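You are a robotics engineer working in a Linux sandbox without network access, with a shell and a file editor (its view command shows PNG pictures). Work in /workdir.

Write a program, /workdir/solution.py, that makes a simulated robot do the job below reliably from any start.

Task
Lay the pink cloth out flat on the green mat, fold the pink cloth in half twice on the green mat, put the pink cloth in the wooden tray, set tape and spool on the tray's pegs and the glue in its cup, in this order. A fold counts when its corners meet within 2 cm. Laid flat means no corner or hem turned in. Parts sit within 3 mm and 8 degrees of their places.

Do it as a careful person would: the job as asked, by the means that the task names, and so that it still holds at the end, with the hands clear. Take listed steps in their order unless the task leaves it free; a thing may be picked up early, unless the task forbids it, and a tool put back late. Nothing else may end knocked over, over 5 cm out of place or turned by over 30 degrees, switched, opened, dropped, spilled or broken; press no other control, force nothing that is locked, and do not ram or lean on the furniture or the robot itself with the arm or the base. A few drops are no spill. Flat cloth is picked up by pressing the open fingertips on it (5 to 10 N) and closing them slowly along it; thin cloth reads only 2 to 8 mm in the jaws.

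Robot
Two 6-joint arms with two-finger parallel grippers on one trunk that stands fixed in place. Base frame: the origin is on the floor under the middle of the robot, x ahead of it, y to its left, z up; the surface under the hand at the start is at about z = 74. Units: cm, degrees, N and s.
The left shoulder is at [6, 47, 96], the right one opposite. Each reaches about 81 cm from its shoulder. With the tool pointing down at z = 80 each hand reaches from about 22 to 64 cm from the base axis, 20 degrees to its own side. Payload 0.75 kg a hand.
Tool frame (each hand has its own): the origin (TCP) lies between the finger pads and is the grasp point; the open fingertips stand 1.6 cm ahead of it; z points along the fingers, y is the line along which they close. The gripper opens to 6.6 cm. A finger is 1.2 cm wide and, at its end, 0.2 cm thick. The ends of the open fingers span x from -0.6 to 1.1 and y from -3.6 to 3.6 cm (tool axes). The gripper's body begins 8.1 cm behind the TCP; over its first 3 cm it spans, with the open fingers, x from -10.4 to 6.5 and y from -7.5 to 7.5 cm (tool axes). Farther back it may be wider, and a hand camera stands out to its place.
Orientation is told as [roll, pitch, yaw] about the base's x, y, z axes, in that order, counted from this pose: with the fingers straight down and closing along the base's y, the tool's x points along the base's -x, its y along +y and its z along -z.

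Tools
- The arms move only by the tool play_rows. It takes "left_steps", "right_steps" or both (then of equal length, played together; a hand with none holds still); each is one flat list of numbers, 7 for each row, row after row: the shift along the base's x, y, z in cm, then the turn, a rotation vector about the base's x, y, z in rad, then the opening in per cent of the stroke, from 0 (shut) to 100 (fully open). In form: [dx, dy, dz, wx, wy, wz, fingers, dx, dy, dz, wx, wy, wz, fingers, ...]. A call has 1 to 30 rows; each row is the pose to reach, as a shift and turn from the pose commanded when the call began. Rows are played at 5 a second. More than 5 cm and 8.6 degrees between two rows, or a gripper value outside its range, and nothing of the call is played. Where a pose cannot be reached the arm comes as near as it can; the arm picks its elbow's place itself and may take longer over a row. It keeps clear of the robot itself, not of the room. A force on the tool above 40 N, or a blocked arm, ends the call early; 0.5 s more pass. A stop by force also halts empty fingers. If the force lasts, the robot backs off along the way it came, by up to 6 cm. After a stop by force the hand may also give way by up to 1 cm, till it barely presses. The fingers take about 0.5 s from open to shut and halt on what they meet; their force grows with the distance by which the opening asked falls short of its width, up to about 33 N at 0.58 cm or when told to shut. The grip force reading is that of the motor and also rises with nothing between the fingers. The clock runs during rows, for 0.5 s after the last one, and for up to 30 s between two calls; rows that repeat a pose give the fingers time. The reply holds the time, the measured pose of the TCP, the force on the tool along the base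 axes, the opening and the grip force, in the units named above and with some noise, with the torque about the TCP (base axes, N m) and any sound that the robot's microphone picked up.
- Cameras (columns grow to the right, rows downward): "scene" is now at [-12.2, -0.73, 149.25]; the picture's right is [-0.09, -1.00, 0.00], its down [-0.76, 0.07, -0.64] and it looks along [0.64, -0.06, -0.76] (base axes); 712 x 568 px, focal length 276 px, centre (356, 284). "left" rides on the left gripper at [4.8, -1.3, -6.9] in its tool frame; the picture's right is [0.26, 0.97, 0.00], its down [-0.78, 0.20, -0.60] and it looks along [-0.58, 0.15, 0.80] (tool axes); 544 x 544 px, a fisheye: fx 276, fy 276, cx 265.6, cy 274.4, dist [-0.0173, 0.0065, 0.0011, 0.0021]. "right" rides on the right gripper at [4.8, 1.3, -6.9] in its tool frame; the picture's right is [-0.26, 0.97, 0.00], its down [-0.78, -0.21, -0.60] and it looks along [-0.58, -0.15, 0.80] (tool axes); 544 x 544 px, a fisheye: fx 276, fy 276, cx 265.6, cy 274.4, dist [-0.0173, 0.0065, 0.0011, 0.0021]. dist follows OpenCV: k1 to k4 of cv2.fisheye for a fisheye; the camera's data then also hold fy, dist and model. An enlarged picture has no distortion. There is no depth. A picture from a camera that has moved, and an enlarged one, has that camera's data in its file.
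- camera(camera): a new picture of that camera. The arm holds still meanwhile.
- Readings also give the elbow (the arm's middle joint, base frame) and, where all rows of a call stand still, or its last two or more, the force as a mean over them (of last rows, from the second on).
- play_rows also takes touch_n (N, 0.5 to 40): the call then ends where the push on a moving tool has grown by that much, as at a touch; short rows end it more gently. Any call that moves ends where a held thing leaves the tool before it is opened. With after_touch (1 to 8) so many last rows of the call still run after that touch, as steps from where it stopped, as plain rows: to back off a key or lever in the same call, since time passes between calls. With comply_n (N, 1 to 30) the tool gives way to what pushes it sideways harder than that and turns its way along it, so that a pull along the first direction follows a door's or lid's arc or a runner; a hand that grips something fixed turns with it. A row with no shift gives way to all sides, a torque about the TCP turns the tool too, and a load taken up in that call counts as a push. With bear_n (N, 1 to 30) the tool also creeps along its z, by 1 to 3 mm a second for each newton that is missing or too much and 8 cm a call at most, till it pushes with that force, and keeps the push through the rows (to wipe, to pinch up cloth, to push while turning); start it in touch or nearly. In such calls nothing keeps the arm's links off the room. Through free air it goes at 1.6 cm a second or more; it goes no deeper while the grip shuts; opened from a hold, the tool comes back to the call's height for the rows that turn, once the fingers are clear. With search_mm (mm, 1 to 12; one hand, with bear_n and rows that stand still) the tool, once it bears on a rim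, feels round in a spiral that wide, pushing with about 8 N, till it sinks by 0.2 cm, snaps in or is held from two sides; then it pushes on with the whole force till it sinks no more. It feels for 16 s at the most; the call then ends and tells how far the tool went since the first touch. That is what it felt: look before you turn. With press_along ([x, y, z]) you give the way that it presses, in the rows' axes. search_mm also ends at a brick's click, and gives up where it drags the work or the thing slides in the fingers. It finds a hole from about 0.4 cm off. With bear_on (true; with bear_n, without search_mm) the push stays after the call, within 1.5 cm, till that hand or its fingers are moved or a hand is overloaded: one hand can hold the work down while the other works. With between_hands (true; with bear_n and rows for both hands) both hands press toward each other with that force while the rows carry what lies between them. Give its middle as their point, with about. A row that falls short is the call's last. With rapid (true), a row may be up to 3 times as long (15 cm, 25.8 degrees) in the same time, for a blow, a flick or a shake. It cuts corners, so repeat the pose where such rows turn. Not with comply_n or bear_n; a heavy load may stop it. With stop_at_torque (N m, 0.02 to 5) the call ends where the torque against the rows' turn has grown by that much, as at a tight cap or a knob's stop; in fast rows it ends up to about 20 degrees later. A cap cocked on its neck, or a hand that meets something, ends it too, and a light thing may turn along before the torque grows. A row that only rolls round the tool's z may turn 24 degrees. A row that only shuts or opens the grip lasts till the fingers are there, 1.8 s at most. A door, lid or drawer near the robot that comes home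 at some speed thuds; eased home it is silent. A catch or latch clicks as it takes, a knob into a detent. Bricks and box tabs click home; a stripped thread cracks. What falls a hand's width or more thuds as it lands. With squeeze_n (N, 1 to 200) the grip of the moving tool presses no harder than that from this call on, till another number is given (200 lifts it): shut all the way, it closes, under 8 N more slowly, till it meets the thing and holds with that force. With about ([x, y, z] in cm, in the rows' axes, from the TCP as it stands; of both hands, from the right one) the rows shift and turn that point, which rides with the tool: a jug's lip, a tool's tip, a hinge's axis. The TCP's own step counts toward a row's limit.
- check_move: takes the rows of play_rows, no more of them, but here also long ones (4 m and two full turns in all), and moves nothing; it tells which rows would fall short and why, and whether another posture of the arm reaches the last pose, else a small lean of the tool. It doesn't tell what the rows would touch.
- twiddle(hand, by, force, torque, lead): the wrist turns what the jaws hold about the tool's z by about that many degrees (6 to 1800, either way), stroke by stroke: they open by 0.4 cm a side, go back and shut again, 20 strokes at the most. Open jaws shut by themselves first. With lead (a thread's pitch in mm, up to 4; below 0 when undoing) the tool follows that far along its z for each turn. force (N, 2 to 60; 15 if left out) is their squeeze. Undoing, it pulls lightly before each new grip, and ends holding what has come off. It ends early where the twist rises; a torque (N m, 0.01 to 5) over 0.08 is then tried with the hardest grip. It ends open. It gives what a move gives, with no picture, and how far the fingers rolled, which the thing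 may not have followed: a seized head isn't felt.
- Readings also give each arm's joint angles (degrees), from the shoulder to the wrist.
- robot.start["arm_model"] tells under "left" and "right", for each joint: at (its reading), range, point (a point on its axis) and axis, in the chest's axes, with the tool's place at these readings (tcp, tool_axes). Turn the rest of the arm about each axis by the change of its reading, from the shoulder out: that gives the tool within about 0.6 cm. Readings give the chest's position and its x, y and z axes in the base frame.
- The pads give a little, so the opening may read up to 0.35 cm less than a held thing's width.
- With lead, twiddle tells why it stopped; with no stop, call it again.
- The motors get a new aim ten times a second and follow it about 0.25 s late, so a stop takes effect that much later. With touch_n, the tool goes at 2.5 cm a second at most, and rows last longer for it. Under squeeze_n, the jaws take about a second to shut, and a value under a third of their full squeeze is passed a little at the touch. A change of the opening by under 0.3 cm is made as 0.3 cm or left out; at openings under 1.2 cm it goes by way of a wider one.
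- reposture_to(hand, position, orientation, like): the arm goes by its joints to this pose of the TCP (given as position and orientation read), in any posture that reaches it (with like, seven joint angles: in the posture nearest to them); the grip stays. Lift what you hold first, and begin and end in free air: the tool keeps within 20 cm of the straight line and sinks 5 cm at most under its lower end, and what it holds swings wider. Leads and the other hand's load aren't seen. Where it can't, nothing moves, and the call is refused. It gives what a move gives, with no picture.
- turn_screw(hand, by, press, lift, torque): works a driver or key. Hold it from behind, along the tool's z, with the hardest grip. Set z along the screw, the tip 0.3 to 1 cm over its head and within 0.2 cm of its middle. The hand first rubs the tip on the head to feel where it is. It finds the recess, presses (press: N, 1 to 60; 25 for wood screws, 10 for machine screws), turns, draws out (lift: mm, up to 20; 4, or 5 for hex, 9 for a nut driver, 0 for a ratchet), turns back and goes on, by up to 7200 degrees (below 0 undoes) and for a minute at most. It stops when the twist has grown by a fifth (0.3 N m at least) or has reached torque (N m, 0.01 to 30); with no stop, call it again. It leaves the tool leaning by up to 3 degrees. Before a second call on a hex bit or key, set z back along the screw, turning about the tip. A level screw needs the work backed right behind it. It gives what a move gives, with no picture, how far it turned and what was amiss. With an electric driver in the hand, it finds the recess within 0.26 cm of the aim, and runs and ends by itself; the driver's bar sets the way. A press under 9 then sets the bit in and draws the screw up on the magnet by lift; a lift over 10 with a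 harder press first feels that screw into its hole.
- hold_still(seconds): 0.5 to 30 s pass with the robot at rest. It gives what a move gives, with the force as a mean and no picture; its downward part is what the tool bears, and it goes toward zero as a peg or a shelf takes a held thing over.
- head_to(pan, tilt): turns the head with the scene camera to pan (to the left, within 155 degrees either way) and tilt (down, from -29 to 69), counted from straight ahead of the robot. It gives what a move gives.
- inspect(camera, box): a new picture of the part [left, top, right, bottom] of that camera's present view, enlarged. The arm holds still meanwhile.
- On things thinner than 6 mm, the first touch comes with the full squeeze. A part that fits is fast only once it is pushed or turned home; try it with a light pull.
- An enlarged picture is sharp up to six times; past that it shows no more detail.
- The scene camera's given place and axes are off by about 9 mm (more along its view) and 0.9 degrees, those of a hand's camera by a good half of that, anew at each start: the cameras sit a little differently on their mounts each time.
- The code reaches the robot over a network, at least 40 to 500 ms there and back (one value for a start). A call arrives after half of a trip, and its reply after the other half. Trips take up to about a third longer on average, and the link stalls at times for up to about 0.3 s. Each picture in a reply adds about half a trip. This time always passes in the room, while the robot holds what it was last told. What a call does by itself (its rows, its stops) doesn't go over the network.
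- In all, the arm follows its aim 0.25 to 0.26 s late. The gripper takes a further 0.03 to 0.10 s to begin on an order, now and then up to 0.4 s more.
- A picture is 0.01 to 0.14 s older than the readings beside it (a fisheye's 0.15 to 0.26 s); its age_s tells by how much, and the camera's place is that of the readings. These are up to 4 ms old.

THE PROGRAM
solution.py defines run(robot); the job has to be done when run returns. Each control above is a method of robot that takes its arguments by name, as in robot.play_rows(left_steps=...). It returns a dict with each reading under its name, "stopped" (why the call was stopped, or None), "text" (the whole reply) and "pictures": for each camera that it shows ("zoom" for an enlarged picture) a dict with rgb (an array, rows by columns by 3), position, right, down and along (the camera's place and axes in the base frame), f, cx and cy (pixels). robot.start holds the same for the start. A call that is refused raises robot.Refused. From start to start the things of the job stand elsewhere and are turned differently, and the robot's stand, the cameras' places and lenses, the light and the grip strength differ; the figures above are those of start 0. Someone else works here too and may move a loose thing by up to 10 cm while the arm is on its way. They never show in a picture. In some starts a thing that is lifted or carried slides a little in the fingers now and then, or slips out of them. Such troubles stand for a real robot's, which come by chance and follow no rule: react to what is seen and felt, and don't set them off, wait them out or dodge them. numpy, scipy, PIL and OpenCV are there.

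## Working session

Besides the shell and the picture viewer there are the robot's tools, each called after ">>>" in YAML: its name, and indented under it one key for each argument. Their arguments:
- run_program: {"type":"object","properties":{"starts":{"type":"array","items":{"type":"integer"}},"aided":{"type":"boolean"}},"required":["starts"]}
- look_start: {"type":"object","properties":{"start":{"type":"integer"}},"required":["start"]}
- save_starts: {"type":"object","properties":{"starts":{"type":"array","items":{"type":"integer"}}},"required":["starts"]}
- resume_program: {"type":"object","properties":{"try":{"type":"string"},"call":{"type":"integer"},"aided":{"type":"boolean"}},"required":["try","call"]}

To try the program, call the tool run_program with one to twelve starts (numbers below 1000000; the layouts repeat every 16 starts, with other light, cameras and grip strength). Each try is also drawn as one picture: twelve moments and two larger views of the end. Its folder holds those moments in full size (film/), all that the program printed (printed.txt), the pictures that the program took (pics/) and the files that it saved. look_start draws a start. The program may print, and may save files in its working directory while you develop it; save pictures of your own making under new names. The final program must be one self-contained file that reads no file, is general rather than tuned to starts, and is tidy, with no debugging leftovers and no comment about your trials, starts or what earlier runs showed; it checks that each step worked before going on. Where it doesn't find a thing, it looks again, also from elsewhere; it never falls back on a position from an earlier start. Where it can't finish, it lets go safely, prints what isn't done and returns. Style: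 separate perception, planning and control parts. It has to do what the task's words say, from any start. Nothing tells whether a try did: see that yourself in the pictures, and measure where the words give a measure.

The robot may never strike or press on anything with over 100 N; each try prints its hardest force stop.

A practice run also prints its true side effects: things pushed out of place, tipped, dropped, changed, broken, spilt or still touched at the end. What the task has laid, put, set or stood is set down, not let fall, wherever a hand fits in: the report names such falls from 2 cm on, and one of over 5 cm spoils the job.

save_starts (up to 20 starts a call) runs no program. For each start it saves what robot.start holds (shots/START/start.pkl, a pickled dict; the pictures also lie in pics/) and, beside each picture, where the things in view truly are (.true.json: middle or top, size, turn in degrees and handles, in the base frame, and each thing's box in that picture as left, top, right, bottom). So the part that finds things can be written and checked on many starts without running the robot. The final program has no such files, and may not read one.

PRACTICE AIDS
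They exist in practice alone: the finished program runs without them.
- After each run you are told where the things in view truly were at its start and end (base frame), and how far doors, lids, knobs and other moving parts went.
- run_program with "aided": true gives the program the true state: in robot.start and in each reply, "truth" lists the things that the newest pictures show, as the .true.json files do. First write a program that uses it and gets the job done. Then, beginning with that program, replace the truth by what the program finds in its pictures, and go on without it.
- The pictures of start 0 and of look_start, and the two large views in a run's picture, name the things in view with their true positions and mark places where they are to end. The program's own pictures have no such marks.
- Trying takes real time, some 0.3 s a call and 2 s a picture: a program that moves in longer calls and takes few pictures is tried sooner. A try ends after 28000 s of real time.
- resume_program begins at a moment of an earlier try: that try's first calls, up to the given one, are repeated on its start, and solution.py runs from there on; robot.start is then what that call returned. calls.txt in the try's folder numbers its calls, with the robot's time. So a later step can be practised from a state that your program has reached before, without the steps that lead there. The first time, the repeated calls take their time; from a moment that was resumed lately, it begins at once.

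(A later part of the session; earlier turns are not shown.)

```bash
cd /workdir && cat dev/r12.py
```

```text
def hv(rig, side, name="hv"):
    v = rig.hand_view(side); _save(name, v.rgb); return v

def wide(rig, name="wide", c=(45.0, -5.0), half=(24.0, 24.0), h=10.0):
    _save(name, rig.table_view(np.array(c), half, h).rgb)

def tc2(rig, text, save=False):
    v = rig.table_view(np.array([44.0, -4.0]), (20.0, 20.0), 14.0)
    if save: _save("wide", v.rgb)
    c = np.array(_truth("pink cloth")["own_corners"]) + at(_S["shift"], -74.3)
    if "order2" not in _S:
        o = np.argsort(-c[:, 1] if np.ptp(c[:, 1]) > np.ptp(c[:, 0]) else -c[:, 0]); _S["order2"] = o
    c = c[_S["order2"]]; d = np.linalg.norm(c[:, None] - c, axis=2)
    print("  TC", text, "L", c[0] - c[1], "R", c[2] - c[3], "A-B", (c[0] + c[1] - c[2] - c[3]) / 2, "gap %.1f" % d.max(), "at", c[0], [(rig.tips(s) - [0, 0, 74.3]).round(1) for s in SIDES], [rig.width(s) for s in SIDES])

def run(robot):
    q = open("/workdir/dev/queue").read().strip().split("\n"); open("/workdir/dev/queue", "w").write("\n".join(q[1:]))
    rig = _restore(robot, "049"); w = Spreader(rig); print(q[0]); eval(q[0])

def tc(rig, text, save=True):
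    v = rig.table_view(np.array([44.0, -5.0]), (20.0, 24.0), 18.0)
    if save: _save("wide", v.rgb)
    c = np.array(_truth("pink cloth")["own_corners"]) + at(_S["shift"], -74.3); o = _S["order"]; c = c[o]
    print("  TC", text, "far-near L", c[0] - c[1], "R", c[3] - c[2], "nearL", c[1], "nearR", c[2], "tips", [(rig.tips(s) - [0, 0, 74.3]).round(1) for s in SIDES], [rig.width(s) for s in SIDES])

def land(rig, places, tol=0.12):
    for k in range(4):
        paths = {}
        for s, p in places.items():
            back = 0.8 * toward(rig.arms[s].azimuth(p.p) + 140.0)
            paths[s] = [p.moved(at(back, 1.2))._replace(roll=p.roll + 1.5), p]
        rig.follow(paths, speed=0.7, settle=1)
        err = {s: rig.tips(s) - p.p for s, p in places.items()}; print("   land", err)
        places = {s: p for s, p in places.items() if abs(err[s][:2] @ toward(p.heading + 90.0)) > tol or norm(err[s]) > 0.4}
        if not places: break

def g1(w, inset=2.5, drag=4.0, roll=28.0, stretch=1.5, crease=35.0, y=-5.5, way=1.0, path="slope", low=1.1, force=6.0, bias=0.0):
    rig = w.rig; sh = Sheet(w.look(), rig.mat)
    c = np.array(_truth("pink cloth")["own_corners"])[:, :2] + _S["shift"]; _S["order"] = [int(np.argmin(np.linalg.norm(c - p, axis=1))) for p in sh.corners]
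    print("corner errors", (sh.corners - c[_S["order"]]).tolist())
    mids = {"left": sh.corners[0] + 17.5 * unit(sh.corners[1] - sh.corners[0]), "right": sh.corners[3] + 17.5 * unit(sh.corners[2] - sh.corners[3])}
    pins = {s: pinch_at(rig.arms[s], mids[s] + [bias, 0] + inset * sh.inwards[k], bearing(sh.inwards[k]), 6.0) for s, k in (("left", 0), ("right", 2))}
    rig.follow({s: [p.place.moved(8 * UP), p.place.moved(2.5 * UP)] for s, p in pins.items()}, opening=6.0)
    land(rig, {s: p.place.moved(0.5 * UP) for s, p in pins.items()})
    P = dict(bear_n=force, press_along=[0, 0, -1])
    for rows in ([6.0] * 2, [6.0] * 8, list(np.linspace(6, 0, 8)[1:]) + [0, 0]):
        rig.fingers(SIDES, *rows, **P); print("   at", [(rig.tips(s) - pins[s].place.p, rig.reply[s + "_wrist_force"][2]) for s in SIDES])
    pair = Pair(rig); pair.span += stretch; H = 14.5; back = way * toward(rig.mat.yaw); end = np.array([crease, y]) + 1.5 * back; lean = roll * back
    pair.follow(pair.places(pair.middle, 8.0, pair.way), pair.places(pair.middle, H + 3.8, pair.way), speed=2.5, settle=3); tc(rig, "hang", False)
    pair.follow(pair.places(end + (H + drag) * back, H + 2.8), speed=2.5, settle=3); tc(rig, "start", False)
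    if path == "slope": pts = [(H + drag - u * (H - 1.5), H + 2.5 - u * (H - 1.3), u) for u in (0.25, 0.5, 0.75, 1.0)]
    if path == "arc": pts = [(H + drag - (H + 0.5) * math.sin(a), 1.0 + (H - 0.5) * math.cos(a), a / 1.37) for a in (0.0, 0.35, 0.7, 1.05, 1.37)]
    for d, z, u in pts:
        pair.follow(pair.places(end + d * back, z, None, lean * u), speed=2.0, settle=1); tc(rig, "z %.0f" % z, False)
    pair.follow(pair.places(end, low, None, lean), speed=2.0, settle=1); tc(rig, "end", False); hv(rig, "left")
    rig.fingers(SIDES, 2.5)
    pair.follow(*[{s: rig.place(s).moved(at(-2.5 * back, rise)) for s in SIDES} for rise in (2.5, 8.0)], speed=1.5)
    rig.park(*SIDES); tc(rig, "free", False); Sheet(w.look(), rig.mat).flaw_as_folded(1); print("STRIP")


def shut(rig, sides, force, width=STROKE):
    P = dict(bear_n=force, press_along=[0, 0, -1])
    rig.fingers(sides, *[width] * 10, **P); print("   pressed", [(rig.tips(s), rig.reply[s + "_wrist_force"][2]) for s in sides])
    if rig.fingers(sides, *np.linspace(width, 0, 8)[1:], 0, 0, **P): rig.fingers(sides, 0.0, 0.0)
    print("   shut", [(rig.tips(s), rig.width(s)) for s in sides])


def true_mid(rig):
    rig.table_view(np.array([44.0, -4.0]), (20.0, 20.0), 14.0)
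    c = np.array(_truth("pink cloth")["own_corners"])[:, :2] + _S["shift"]
    return c.mean(0)

def rot(w, half=11.0, goal=(45.5, -3.0), force=2.0):
    rig = w.rig; sh = Sheet(w.look(), rig.mat); tc2(rig, "strip")
    C = sh.corners.mean(0); way = bearing(sh.middles[0] - sh.middles[2]); end = 180.0 + rig.mat.yaw
    def P(u, z):
        c, a = C + u * (np.array(goal) - C), way + u * (end - way)
        return {s: Place(at(c + SIGN[s] * (half + 0.3 * u) * toward(a), z), a - 90.0 - (170.0 if s == "left" else 0.0)) for s in SIDES}
    rig.follow({s: [P(0, MAT_Z + 8)[s], P(0, MAT_Z + 0.9)[s]] for s in SIDES}, opening=0.0, settle=1)
    B = dict(bear_n=force, press_along=[0, 0, -1])
    rig.fingers(SIDES, *[0.0] * 8, **B); z = {s: rig.tips(s)[2] for s in SIDES}; print(z)
    rig.follow({s: [P(u, z[s])[s] for u in np.linspace(0, 1, 7)[1:]] for s in SIDES}, speed=1.3, **B)
    print("at", [(rig.tips(s) - P(1, MAT_Z)[s].p, rig.reply[s + "_wrist_force"]) for s in SIDES])
    rig.park(*SIDES); tc2(rig, "turned", True); Sheet(w.look(), rig.mat).flaw_as_folded(1)

def scoop(rig, side, point, inward, roll=40.0, push=3.4, flip=False, width=3.5):
    place = scoop_place(rig.arms[side], point, inward, roll, width)
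    if flip: place = place._replace(heading=place.heading + 180.0, roll=-roll)
    rig.go(side, rig.place(side).at_height(max(rig.tips(side)[2], MAT_Z + 9)), place.moved(8.0 * UP), place, opening=width, settle=2); rig.reach(side, place, 0.3, tries=1)
    rig.press({side: push * inward}, 2.0)
    if rig.fingers([side], 0.0): rig.fingers([side], 0.0)
    print("scooped", rig.tips(side) - at(point, MAT_Z), rig.width(side))


def trace_(w, h=6.0, pull=2.0, roll=45.0, depth=2.3, width=3.0, gap=None, rise=0.0, stop=3.0, way=-1.0, dm=17.0):
    rig = w.rig; sh = Sheet(w.look(), rig.mat); n = sh.inwards[2]; u = unit(sh.corners[3] - sh.corners[2])
    M = sh.corners[2] + dm * u; M = M - sh.outline.depth(M) * n
    scoop(rig, "right", M, n, push=3.0)
    rig.go("right", rig.place("right").at_height(MAT_Z + h).moved(at(-pull * n, 0)), speed=1.5, settle=2); tc2(rig, "tent")
    now = Sheet(w.look(), rig.mat); N = now.outline.points[np.argmin(np.abs((now.outline.points - rig.tips("right")[:2]) @ u) - 0.2 * (now.outline.points @ n))]
    c = now.corners[1 if way < 0 else 0]; print("N", N, "corner", c)
    place = scoop_place(rig.arms["left"], N, -n, roll, width).moved([0, 0, -0.3])
    rig.go("left", place.moved(8.0 * UP), place, opening=width, settle=2); rig.reach("left", place, 0.2, tries=1); hv(rig, "left")
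    place = place.moved(at(-(1.3 + depth) * n, 0.0)); rig.go("left", place, speed=1.0, settle=1); hv(rig, "left"); wide(rig, "w", N - 5 * u, (14.0, 12.0), 6.0); tc2(rig, "in")
    if gap is not None: rig.fingers(["left"], gap)
    run = (c - N) - stop * unit(c - N)
    for k in (0.35, 0.7, 1.0):
        rig.go("left", place.moved(at(k * run, rise)), speed=1.0, settle=1); tc2(rig, "slid"); hv(rig, "left"); wide(rig, "w", N - 5 * u, (14.0, 12.0), 6.0)
    rig.fingers(["left"], 0.0); rig.go("left", rig.place("left").moved(3 * UP), speed=1.5, settle=1, may_stop=True); tc2(rig, "lift"); hv(rig, "left"); wide(rig, "w", N - 5 * u, (14.0, 12.0), 6.0)


def side_place(side, point, inward, lean, width, height, phase=0.0):
    """lower fingertip at point/height, fingers pointing inward and down, turned by phase about their axis"""
    heading = bearing(inward) + SIGN[side] * 90.0
    R = turn("ZYX", [heading, 0.0, -SIGN[side] * lean]) @ TOOL_DOWN
    return Place(at(point, MAT_Z + height) + R[:, 1] * np.sign(R[2, 1]) * width / 2, heading, 0.0, -SIGN[side] * lean)

def rolled(side, p, heading, lean, phase):
    R = turn("ZYX", [heading, 0.0, -SIGN[side] * lean]) @ TOOL_DOWN
    R = R @ turn("z", -SIGN[side] * phase)
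    h, t, r = Rotation.from_matrix(R @ TOOL_DOWN).as_euler("ZYX", degrees=True)
    return Place(p, h, -t, r)

def ruck(w, sh, side="left", a=1.3, b=2.2, push=3.5, ahead=3.5, lean=45.0, width=3.0, depth=2.3, stop=2.5, force=2.0, enter=True):
    rig = w.rig; c = sh.corners[1 if side == "left" else 2]; n = sh.inwards[0 if side == "left" else 2]; u = toward(bearing(n) + SIGN[side] * 90.0)
    P = lambda along, inside, h: side_place(side, c + along * u + inside * n, n, lean, width, h)
    rig.go(side, P(a, b, 9.0), P(a, b, 0.9), opening=width, settle=1); rig.reach(side, P(a, b, 0.9), 0.3, tries=1)
    rig.press({side: push * u}, force); print("pushed", rig.tips(side) - P(a + push, b, 0).p)
    rig.go(side, rig.place(side).moved(1.5 * UP), P(a + push, -2.5, 2.0), P(a + push + ahead, -2.5, 1.5), P(a + push + ahead, -1.5, 0.35), speed=1.5, settle=1)
    rig.reach(side, P(a + push + ahead, -1.5, 0.35), 0.2, tries=1)
    tc2(rig, "rucked"); hv(rig, side); wide(rig, "w", c + 5 * u + 4 * n, (11.0, 11.0), 5.0)
    if not enter: return
    rig.go(side, P(a + push + ahead, depth, 0.35), speed=1.0, settle=1); hv(rig, side); wide(rig, "w", c + 5 * u + 4 * n, (11.0, 11.0), 5.0)
    rig.go(side, P(push + stop, depth, 0.35), speed=1.0, settle=1); tc2(rig, "slid"); hv(rig, side)
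    rig.fingers([side], 0.0); tc2(rig, "shut"); wide(rig, "w", c + 5 * u + 4 * n, (11.0, 11.0), 5.0)

def e1(w, **k):
    rig = w.rig; sh = Sheet(w.look(), rig.mat); tc2(rig, "start")
    n = sh.inwards[2]; u = unit(sh.corners[3] - sh.corners[2]); M = sh.corners[2] + 2.8 * u; M = M - sh.outline.depth(M) * n
    scoop(rig, "right", M, n, roll=30.0, push=3.8); tc2(rig, "scooped"); hv(rig, "right")
    sh2 = Sheet(w.look(), rig.mat); sh.corners[1] = sh2.corners[1]
    ruck(w, sh, **k)
    rig.follow({s: [rig.place(s).moved(5 * UP)] for s in SIDES}, speed=1.5, settle=1, may_stop=True); tc2(rig, "lift"); hv(rig, "left"); wide(rig, "w", (36, -3), (14, 14), 8)

def ruck2(w, a=1.0, b=1.8, push=2.2, ahead=3.0, lean=45.0, width=6.0, depth=2.3, slide=0.0, force=2.0, h=0.35, lift=True):
    rig = w.rig; sh = Sheet(w.look(), rig.mat); tc2(rig, "start")
    c = dict(zip(SIDES, sh.corners[1:3])); n = dict(zip(SIDES, sh.inwards[[0, 2]])); u = {s: toward(bearing(n[s]) + SIGN[s] * 90.0) for s in SIDES}
    def P(*pts, width=width): return {s: [side_place(s, c[s] + x * u[s] + y * n[s], n[s], lean, width, z) for x, y, z in pts] for s in SIDES}
    rig.follow(P((a, b, 9.0), (a, b, 0.9)), opening=width, settle=1); rig.follow(P((a, b, 0.7)), settle=1, speed=1.0)
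    rig.press({s: push * u[s] for s in SIDES}, force); print("pushed", [rig.tips(s) - P((a + push, b, 0))[s][0].p for s in SIDES])
    X = a + push + ahead
    rig.follow(P((a + push, b - 0.5, 1.5), (a + push, -2.5, 1.5), (X, -2.5, 1.2), (X, -1.5, h)), speed=1.5, settle=1)
    rig.follow(P((X, -1.2, h)), speed=1.0, settle=1); print("before", [rig.tips(s) - P((X, -1.2, h))[s][0].p for s in SIDES])
    mid = (c["left"] + c["right"]) / 2 + [5, 0]; half = (9.0, norm(c["left"] - c["right"]) / 2 + 5)
    tc2(rig, "rucked"); hv(rig, "left"); hv(rig, "right"); wide(rig, "w", mid, half, 5.0)
    rig.follow(P((X, depth, h)), speed=1.0, settle=1); hv(rig, "left"); hv(rig, "right"); tc2(rig, "in")
    if slide: X -= slide; rig.follow(P((X, depth, h)), speed=1.0, settle=1); tc2(rig, "slid")
    for wd in (4.0, 2.0): rig.follow(P((X, depth, h + 0.4), width=wd), opening=wd, speed=0.7)
    if rig.fingers(SIDES, 0.0): rig.fingers(SIDES, 0.0)
    tc2(rig, "shut")
    if lift:
        rig.follow({s: [rig.place(s).moved(at(-0.7 * n[s], 5.0))] for s in SIDES}, speed=1.5, settle=1, may_stop=True); tc2(rig, "lift"); hv(rig, "left"); hv(rig, "right"); wide(rig, "w", mid, half, 8.0)

def tent(w, h=6.0, pull=1.5, lean=45.0, depth=2.3, width=5.0, low=0.45, push=3.8, roll=30.0, press=False):
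    rig = w.rig; sh = Sheet(w.look(), rig.mat); n = sh.inwards[2]; u = unit(sh.corners[3] - sh.corners[2]); tc2(rig, "start")
    M = sh.edge_middle(2)
    scoop(rig, "right", M, n, roll=roll, push=push); tc2(rig, "scooped")
    rig.go("right", rig.place("right").at_height(MAT_Z + h).moved(at(-pull * n, 0)), speed=1.5, settle=2); tc2(rig, "tent", True)
    now = Sheet(w.look(), rig.mat); N = now.edge_middle(0); print("N", N, "M", M, "corners", now.corners)
    P = lambda inside, z, width=width: side_place("left", N - inside * n, -n, lean, width, z)
    rig.go("left", P(-2.5, 8.0), P(-2.0, 1.5), P(-1.5, low), opening=width, settle=2); rig.reach("left", P(-1.5, low), 0.2, tries=1); hv(rig, "left")
    if press: rig.press({"left": -(1.5 + depth) * n}, 1.0)
    else: rig.go("left", P(depth, low), speed=1.0, settle=1)
    hv(rig, "left"); tc2(rig, "in")
    rig.go("left", P(depth, low + 0.5, 2.5), opening=2.5, speed=0.8)
    if rig.fingers(["left"], 0.0): rig.fingers(["left"], 0.0)
    tc2(rig, "shut"); hv(rig, "left"); wide(rig, "w", (N + M) / 2, (14.0, 14.0), 6.0)
    return sh

def bar(w, stretch=1.0, way=-1.0, x=45.0, drag=0.5, phase=0.0, low=1.5, lean=45.0, H=17.0, y=-3.0, **k):
    sh = tent(w, **k); rig = w.rig
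    span = norm((rig.tips("left") - rig.tips("right"))[:2]); print("span", span); span = sh.sides[[1, 3]].mean() - 4.4 + stretch
    back = way * toward(rig.mat.yaw); side = toward(rig.mat.yaw + 90.0); end = np.array([x, y]) - 8.75 * back
    def P(m, z, ph=0.0): return {s: [rolled(s, at(m + SIGN[s] * side * span / 2, MAT_Z + z), rig.mat.yaw, lean, ph)] for s in SIDES}
    here = (rig.tips("left") + rig.tips("right"))[:2] / 2
    rig.follow(P(here, 9.0), speed=2.0); rig.follow(P(here, H + 3.5), speed=2.5, settle=3); tc2(rig, "hang"); wide(rig, "w", here, (14.0, 14.0), 20.0)
    rig.follow(P(end + (H + drag) * back, H + 2.5), speed=2.0, settle=4); tc2(rig, "start"); hv(rig, "left")
    for a in (0.0, 0.35, 0.7, 1.05, 1.37):
        rig.follow(P(end + (H + drag - (H + 0.5) * math.sin(a)) * back, 1.0 + (H - 0.5) * math.cos(a), phase * a / 1.37), speed=2.0, settle=1); tc2(rig, "a %.2f" % a)
        if a == 0.7: wide(rig, "w", (x, y), (14.0, 14.0), 10.0)
    rig.follow(P(end, low, phase), speed=2.0, settle=1); tc2(rig, "end"); hv(rig, "left")
    rig.fingers(SIDES, 1.5)
    rig.follow({s: [rig.place(s).moved(at(SIGN[s] * d * side, z)) for d, z in ((3.5, 1.5), (6.0, 6.0))] for s in SIDES}, speed=1.2)
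    rig.park(*SIDES); tc2(rig, "free"); wide(rig, "w", (x, y), (14.0, 14.0), 2.0); Sheet(w.look(), rig.mat).flaw_as_folded(2)
< truncated lines 196-240 >
...ce(width, 0, rows)[1:], 0, 0, **P): rig.fingers(["left"], 0.0, 0.0)
    tc2(rig, "shut")
    rig.go("left", rig.place("left").at_height(MAT_Z + 7), speed=1.5, settle=1, may_stop=True); tc2(rig, "lift"); wide(rig, "w", c + 5 * u + 4 * n, (11.0, 11.0), 8.0)

def g2(w, force=12.0, b=1.5, bc=1.5, width=6.4, rows=8, stretch=0.8, drag=0.5, roll=45.0, low=1.5, y=-14.0, x=43.0, bias=0.0, lay=True, tilt=12.0):
    rig = w.rig; sh = Sheet(w.look(), rig.mat); tc2(rig, "start"); print("sides", sh.sides, "corners", sh.corners.tolist())
    u = unit(sh.middles[0] - sh.middles[2]); mid = (sh.middles[0] + sh.middles[2]) / 2
    pins = {}
    for s, k, inset in (("left", 1, bc), ("right", 3, b)):
        p = sh.edge_middle(k); p = p - ((p - mid) @ u - bias) * u + inset * sh.inwards[k]
        pins[s] = pinch_at(rig.arms[s], p, bearing(-sh.inwards[k]), width); print(s, pins[s].place)
    rig.follow({s: [p.place.moved(at(-6 * sh.inwards[k], 12.0)), p.place.moved(2.5 * UP)] for (s, p), k in zip(pins.items(), (1, 3))}, opening=width)
    land(rig, {s: p.place.moved(0.5 * UP) for s, p in pins.items()})
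    P = dict(bear_n=force, press_along=[0, 0, -1])
    rig.fingers(SIDES, *[width] * 14, **P); print("   pressed", [(rig.tips(s) - pins[s].place.p, rig.reply[s + "_wrist_force"]) for s in SIDES])
    if rig.fingers(SIDES, *np.linspace(width, 0, rows)[1:], 0, 0, **P): rig.fingers(SIDES, 0.0, 0.0)
    tc2(rig, "shut")
    pair = Pair(rig); pair.tilts = {s: pins[s].place.tilt for s in SIDES}; pair.span += stretch; H = 14.5; way = 180.0 + rig.mat.yaw
    back = toward(rig.mat.yaw + 90.0); end = np.array([x, y]) + 1.5 * back; lean = roll * back
    pair.follow(pair.places(pair.middle, 8.0, pair.way), speed=2.0, settle=1); tc2(rig, "8", True)
    pair.follow(pair.places(end + (H + drag) * back, H + 3.8, way), speed=2.0, settle=4); tc2(rig, "hang"); wide(rig, "w", pair.middle, (14.0, 14.0), 18.0)
    if not lay: return
    for a in (0.0, 0.35, 0.7, 1.05, 1.37):
        pair.follow(pair.places(end + (H + drag - (H + 0.5) * math.sin(a)) * back, 1.0 + (H - 0.5) * math.cos(a), way, lean * a / 1.37), speed=2.0, settle=1); tc2(rig, "a %.2f" % a)
    pair.follow(pair.places(end, low, way, lean), speed=2.0, settle=1); tc2(rig, "end")
    rig.fingers(SIDES, 2.5)
    pair.follow(*[{s: rig.place(s).moved(at(-2.5 * back, rise)) for s in SIDES} for rise in (2.5, 8.0)], speed=1.5)
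    rig.park(*SIDES); tc2(rig, "free"); wide(rig, "w", (x, y + 9), (14.0, 14.0), 2.0); Sheet(w.look(), rig.mat).flaw_as_folded(2)

def g3(w, force=12.0, b=1.5, bc=1.5, width=6.4, mid=1.6, ease=1.0, rows=7, stretch=0.8, drag=0.5, roll=45.0, low=1.5, y=-3.0, x=34.0, bias=0.0, lay=True, extra=0.0):
    rig = w.rig; sh = Sheet(w.look(), rig.mat); tc2(rig, "start"); print("sides", sh.sides)
    u = unit(sh.middles[3] - sh.middles[1]); M = sh.middles[1] + 17.5 * u
    pins = {}
    for s, k, inset in (("left", 0, b), ("right", 2, bc)):
        p = sh.edge_middle(k); p = p - ((p - M) @ u - bias) * u + inset * sh.inwards[k]
        pins[s] = pinch_at(rig.arms[s], p, bearing(u) + SIGN[s] * 90.0, width); print(s, pins[s].place)
    rig.follow({s: [p.place.moved([0, SIGN[s] * 6.0, 12.0]), p.place.moved(2.5 * UP)] for s, p in pins.items()}, opening=width)
    land(rig, {s: p.place.moved(0.5 * UP) for s, p in pins.items()}, 0.2)
    P = dict(bear_n=force, press_along=[0, 0, -1])
    rig.fingers(SIDES, *[width] * 14, **P); print("   pressed", [(rig.tips(s) - pins[s].place.p) for s in SIDES])
    rig.fingers(SIDES, *np.linspace(width, mid, rows)[1:], mid, **P); tc2(rig, "mid")
    rig.fingers(SIDES, *[mid] * 8, bear_n=ease, press_along=[0, 0, -1])
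    if rig.fingers(SIDES, 0.0): rig.fingers(SIDES, 0.0)
    tc2(rig, "shut")
    Arm.MOST_SPIN = 170.0
    pair = Pair(rig); pair.tilts = {s: pins[s].place.tilt for s in SIDES}; pair.span += stretch; H = 14.5
    back = toward(rig.mat.yaw); end = np.array([x, y]) + 1.5 * back; lean = roll * back
    pair.follow(pair.places(pair.middle, 8.0, pair.way), speed=2.0, settle=1); tc2(rig, "8", True)
    pair.follow(pair.places(end + (H + drag + extra) * back, H + 3.8), speed=2.0, settle=4); tc2(rig, "hang"); wide(rig, "w", pair.middle, (14.0, 14.0), 18.0)
    if not lay: return
    for a in (0.0, 0.35, 0.7, 1.05, 1.37):
        pair.follow(pair.places(end + (H + drag + extra - (H + 0.5) * math.sin(a)) * back, 1.0 + (H - 0.5) * math.cos(a), None, lean * a / 1.37), speed=2.0, settle=1); tc2(rig, "a %.2f" % a)
    pair.follow(pair.places(end, low, None, lean), speed=2.0, settle=1); tc2(rig, "end")
    rig.fingers(SIDES, 2.5)
    pair.follow(*[{s: rig.place(s).moved(at(-2.5 * back, rise)) for s in SIDES} for rise in (2.5, 8.0)], speed=1.5)
    rig.park(*SIDES); tc2(rig, "free"); wide(rig, "w", (x + 9, y), (14.0, 14.0), 2.0); Sheet(w.look(), rig.mat).flaw_as_folded(2)

def tipzoom(rig, side, name="z", half=95):
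    a = rig.arms[side]; v = View(rig.robot.start["pictures"][side]) if side in rig.robot.start.get("pictures", {}) else None
    if "tippx" not in _S:
        _S["tippx"] = {}
    if side not in _S["tippx"]:
        v = View(rig.robot.camera(camera=side)["pictures"][side]); _S["tippx"][side] = v.posed(a.mount_p, a.mount_R).pixels(np.array([0.9, 0, 0.9]))
    u = _S["tippx"][side]
    im = rig.robot.inspect(camera=side, box=[int(u[0] - half), int(u[1] - half), int(u[0] + half), int(u[1] + half)])["pictures"]["zoom"]["rgb"]
    _save(name, np.clip(255 * (im / 255.0) ** 0.6, 0, 255).astype(np.uint8))

def study(w, force=12.0, b=1.5, width=6.4, bias=0.0, steps=(4.0, 2.5, 1.5, 0.0), ease=None):
    rig = w.rig; sh = Sheet(w.look(), rig.mat); tc2(rig, "start"); s = "left"
    u = unit(sh.middles[3] - sh.middles[1]); M = sh.middles[1] + 17.5 * u
    p = sh.edge_middle(0); p = p - ((p - M) @ u - bias) * u + b * sh.inwards[0]
    pin = pinch_at(rig.arms[s], p, bearing(u) - 90.0, width); print(pin.place)
    rig.go(s, pin.place.moved([0, 6.0, 12.0]), pin.place.moved(2.5 * UP), opening=width)
    land(rig, {s: pin.place.moved(0.5 * UP)}, 0.2)
    P = dict(bear_n=force, press_along=[0, 0, -1])
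    rig.fingers([s], *[width] * 14, **P); last = width
    for wd in steps:
        if wd == 0 and ease: rig.fingers([s], *[last] * 8, bear_n=ease, press_along=[0, 0, -1]); rig.fingers([s], 0.0)
        elif rig.fingers([s], *np.linspace(last, wd, 3)[1:], **P): rig.fingers([s], wd)
        last = wd; tc2(rig, "w %.1f" % wd); tipzoom(rig, s)
    rig.go(s, rig.place(s).at_height(MAT_Z + 4.5), speed=1.5, settle=1, may_stop=True); tc2(rig, "lift"); tipzoom(rig, s)
    rig.go(s, rig.place(s).at_height(MAT_Z + 9), speed=1.5, settle=1, may_stop=True); tc2(rig, "lift"); tipzoom(rig, s, half=150)

def arch(w, a=5.0, b=4.0, force=8.0, close=3.4, tilt=30.0, lean=55.0, width=4.2, depth=2.3, low=0.35, stop=2.0, press=False):
    rig = w.rig; sh = Sheet(w.look(), rig.mat); tc2(rig, "start")
    c, n = sh.corners[1], sh.inwards[0]; u = toward(bearing(n) + 90.0); heading = bearing(-n)
    edge = turn("ZY", [heading, -tilt]) @ TOOL_DOWN @ [0.55, 0.0, 0.0]
    pl = Place(at(c + a * u + b * n, MAT_Z) - edge, heading, tilt)
    P = lambda along, inside, h, width=width: side_place("left", c + along * u + inside * n, n, lean, width, h)
    rig.follow({"right": [pl.moved(10 * UP), pl.moved(2.5 * UP)], "left": [P(a, -12.0, 12.0), P(a, -8.0, 3.0)]}, opening=6.4)
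    land(rig, {"right": pl.moved(0.5 * UP)}, 0.25)
    B = dict(bear_n=force, press_along=[0, 0, -1])
    rig.fingers(["right"], *[6.4] * 12, **B); rig.fingers(["right"], *np.linspace(6.4, close, 5)[1:], close, **B); tc2(rig, "arch")
    X = (rig.tips("right")[:2] - c) @ u; print("X", X, "inside", (rig.tips("right")[:2] - c) @ n)
    rig.go("left", P(X, -3.0, 1.2), P(X, -1.5, low), opening=width, settle=2, speed=1.5); rig.reach("left", P(X, -1.5, low), 0.2, tries=1); hv(rig, "left"); hv(rig, "right")
    if press: rig.press({"left": (1.5 + depth) * n}, 1.0)
    else: rig.go("left", P(X, depth, low), speed=0.8, settle=1, may_stop=True)
    print("in", rig.tips("left") - P(X, depth, low).p); hv(rig, "left"); tc2(rig, "in")
    rig.fingers(["right"], 4.5); rig.go("right", rig.place("right").moved(at(3 * n, 5.0)), rig.place("right").moved(at(14 * n, 10.0)), speed=2.0); tc2(rig, "freed"); hv(rig, "left")
    rig.go("left", P(stop, depth, low + 0.2), speed=0.8, settle=1, may_stop=True); tc2(rig, "slid"); hv(rig, "left")
    rig.go("left", P(stop, depth, low + 0.5, 2.0), opening=2.0, speed=0.8)
    if rig.fingers(["left"], 0.0): rig.fingers(["left"], 0.0)
    rig.go("left", rig.place("left").moved(4 * UP), speed=1.5, settle=1, may_stop=True); tc2(rig, "lift"); hv(rig, "left")

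def grips(w, a=5.0, b=4.0, force=8.0, close=3.6, tilt=30.0, lean=55.0, width=4.2, depth=2.5, low=0.35, stop=2.0, roll=35.0, push=3.8, pics=False):
    rig = w.rig; sh = Sheet(w.look(), rig.mat); tc2(rig, "start")
    c, n = sh.corners[1], sh.inwards[0]; u = toward(bearing(n) + 90.0); heading = bearing(-n)
    edge = turn("ZY", [heading, -tilt]) @ TOOL_DOWN @ [0.55, 0.0, 0.0]
    pl = Place(at(c + a * u + b * n, MAT_Z) - edge, heading, tilt)
    P = lambda along, inside, h, width=width: side_place("left", c + along * u + inside * n, n, lean, width, h)
    rig.follow({"right": [pl.moved(10 * UP), pl.moved(2.5 * UP)], "left": [P(a, -12.0, 12.0), P(a, -8.0, 3.0)]}, opening=6.4)
    land(rig, {"right": pl.moved(0.5 * UP)}, 0.25)
    B = dict(bear_n=force, press_along=[0, 0, -1])
    rig.fingers(["right"], *[6.4] * 12, *np.linspace(6.4, close, 5)[1:], close, **B); tc2(rig, "arch")
    X = (rig.tips("right")[:2] - c) @ u; print("X", X, "inside", (rig.tips("right")[:2] - c) @ n)
    rig.go("left", P(X, -3.0, 1.2), P(X, -1.5, low), opening=width, settle=2, speed=1.5); rig.reach("left", P(X, -1.5, low), 0.2, tries=1)
    if pics: hv(rig, "right")
    rig.go("left", P(X, depth, low), speed=0.8, settle=1, may_stop=True)
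    print("in", rig.tips("left") - P(X, depth, low).p); hv(rig, "left"); tc2(rig, "in")
    rig.fingers(["right"], 4.5); rig.go("right", rig.place("right").moved(at(3 * n, 5.0)), rig.place("right").moved(at(20 * n, 10.0)), speed=2.5)
    rig.go("left", P(stop, depth, low + 0.2), speed=0.8, settle=1, may_stop=True); tc2(rig, "slid")
    rig.go("left", P(stop, depth, low + 0.3, 2.0), P(stop, depth, low + 0.3, 1.0), opening=2.0, speed=0.8)
    if rig.fingers(["left"], 0.0): rig.fingers(["left"], 0.0)
    now = Sheet(w.look(), rig.mat); m = sh.inwards[2]; M = now.corners[2] + (stop + 0.2) * u; M = M - now.outline.depth(M) * m
    scoop(rig, "right", M, m, roll=roll, push=push); tc2(rig, "scooped"); hv(rig, "left"); hv(rig, "right")
    return sh, now

def f2(w, lean=45.0, phase=160.0, stretch=0.5, h=15.0, xb=29.0, tail=2.0, low=1.8, y=-3.0, **k):
    sh, now = grips(w, **k); rig = w.rig; yaw = rig.mat.yaw; u, v = toward(yaw), toward(yaw + 90.0)
    g = {s: rig.tips(s)[:2] for s in SIDES}; inset = {s: (g[s] - now.corners[i]) @ -v * SIGN[s] for s, i in zip(SIDES, (1, 2))}
    span = (g["left"] - g["right"]) @ v + stretch; print("inset", inset, "span", span, "tails", [(g[s] - now.corners[i]) @ u for s, i in zip(SIDES, (1, 2))])
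    def P(m, z, ph): return {s: [rolled(s, at(m + SIGN[s] * v * span / 2, MAT_Z + z), yaw, lean, ph)] for s in SIDES}
    m0 = (g["left"] + g["right"]) / 2; m1 = np.array([xb, y])
    rig.follow(P(m0, 4.0, 10), speed=1.5); rig.follow(P((m0 + m1) / 2, h / 2 + 2, 40), speed=2.0); rig.follow(P(m1, h, 70), speed=2.0, settle=2); tc2(rig, "up", True)
    o = w.look(); loc = rig.mat.to_local(o.points); far = Sheet(o, rig.mat).corners[[0, 3]]; print("far", far)
    E = far.mean(0); G = E - tail * u + v * (inset["right"] - inset["left"]) / 2
    for d, z, ph in ((-13.0, 13.0, 100), (-7.0, 9.5, 125), (-2.5, 5.5, 148), (-0.5, 3.0, phase), (0.0, low, phase)):
        rig.follow(P(G + d * u, z, ph), speed=2.0, settle=1); tc2(rig, "d %.1f" % d)
        if d in (-7.0, -0.5): wide(rig, "w", E - 8 * u, (14, 14), 10)
    hv(rig, "left"); hv(rig, "right")
    rig.fingers(SIDES, 1.2)
    rig.follow({s: [rig.place(s).moved(at(SIGN[s] * d * v, z)) for d, z in ((2.0, 1.0), (4.0, 2.0), (6.0, 6.0))] for s in SIDES}, speed=1.2)
    rig.park(*SIDES); tc2(rig, "free"); wide(rig, "w", E - 8 * u, (14.0, 14.0), 2.0); Sheet(w.look(), rig.mat).flaw_as_folded(2)

def fin(w, name="fin"):
    rig = w.rig; rig.park(*SIDES); sh = Sheet(w.look(), rig.mat); w.is_flat(sh); wide(rig, name, sh.corners.mean(0), (19.0, 19.0), 1.0); return sh

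def tug(w, k=1, extra=1.5, force=2.0, d=1.8, s=2.0, out=1.0):
    rig = w.rig; sh = Sheet(w.look(), rig.mat)
    n = toward(rig.mat.yaw) * (1 if k == 1 else -1); cs = dict(zip(SIDES, (sh.corners[1], sh.corners[2]) if k == 1 else (sh.corners[0], sh.corners[3])))
    t = unit(cs["right"] - cs["left"])
    pins = {x: pinch_at(rig.arms[x], cs[x] + d * n + SIGN[x] * s * t, bearing(SIGN[x] * t), 0.0) for x in SIDES}
    rig.follow({x: [p.place.moved(8 * UP), p.place.moved(0.8 * UP)] for x, p in pins.items()}, opening=0.0, settle=1)
    run = {x: CLOTH - norm(sh.corners[j] - sh.corners[j + 1]) + extra for x, j in zip(SIDES, (0, 2))}; wide_ = (CLOTH - norm(cs["left"] - cs["right"])) / 2 + out
    steps = min(int(max(run.values()) / 0.8) + 2, 19); shares = np.r_[np.zeros(10), np.linspace(0, 1, steps + 1)[1:], 1]
    rig.play({x: np.c_[np.outer(shares, -n * run[x] - SIGN[x] * wide_ * t), np.zeros((len(shares), 5))] for x in SIDES}, bear_n=force, press_along=[0, 0, -1])
    rig.follow({x: [rig.place(x).moved(5 * UP)] for x in SIDES}, speed=1.5)
    fin(w)

def diag(w, depth=6.0, width=5.0, k=1, back=1.5, out=1.5, low=2.0, stretch=1.5):
    rig = w.rig; sh = Sheet(w.look(), rig.mat); w.is_flat(sh); C = sh.corners.mean(0)
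    cs = dict(zip(SIDES, (sh.corners[1], sh.corners[2]) if k == 1 else (sh.corners[0], sh.corners[3])))
    pins = {x: pinch_at(rig.arms[x], cs[x] + depth * unit(C - cs[x]), bearing(unit(C - cs[x]) * (1 if k == 1 else -1)), width) for x in SIDES}
    rig.follow({x: [p.place.moved(8 * UP)] for x, p in pins.items()}, opening=width)
    rig.pinch(pins)
    pair = Pair(rig); pair.span += stretch; inset = depth / 1.414; H = CLOTH - inset - 1.5
    trail = toward(rig.mat.yaw) * (1 if k == 1 else -1); middle = spot_on_mat(rig.mat, (45.5, -2.0), CLOTH / 2)
    end = middle - trail * (CLOTH / 2 - inset - 1.0)
    pair.follow(pair.places(pair.middle, 8.0, pair.way), pair.places(middle, H + 3.5), settle=1)
    start = np.array([74.0, middle[1] + 3.0] if k == 1 else [24.0, middle[1]])
    pair.follow(pair.places(start, H + 2.5), settle=4); wide(rig, "hang", start, (8, 20), 35)
    pair.follow(pair.places(start - 2.0 * trail, H - 1.0), pair.places(end + 8.0 * trail, 8.0), pair.places(end - back * trail, 4.5), pair.places(end, low), speed=2.5, settle=1)
    wide(rig, "low", (42, -2), (20, 24), 8)
    outward = {x: at(out * (SIGN[x] * toward(pair.square) - trail), 1.0) for x in SIDES}
    rig.fingers(SIDES, 2.0)
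    pair.follow({x: rig.place(x).moved(outward[x]) for x in SIDES}, {x: rig.place(x).moved(outward[x] + 6 * UP) for x in SIDES}, speed=1.3)
    fin(w); tug(w, k)
```

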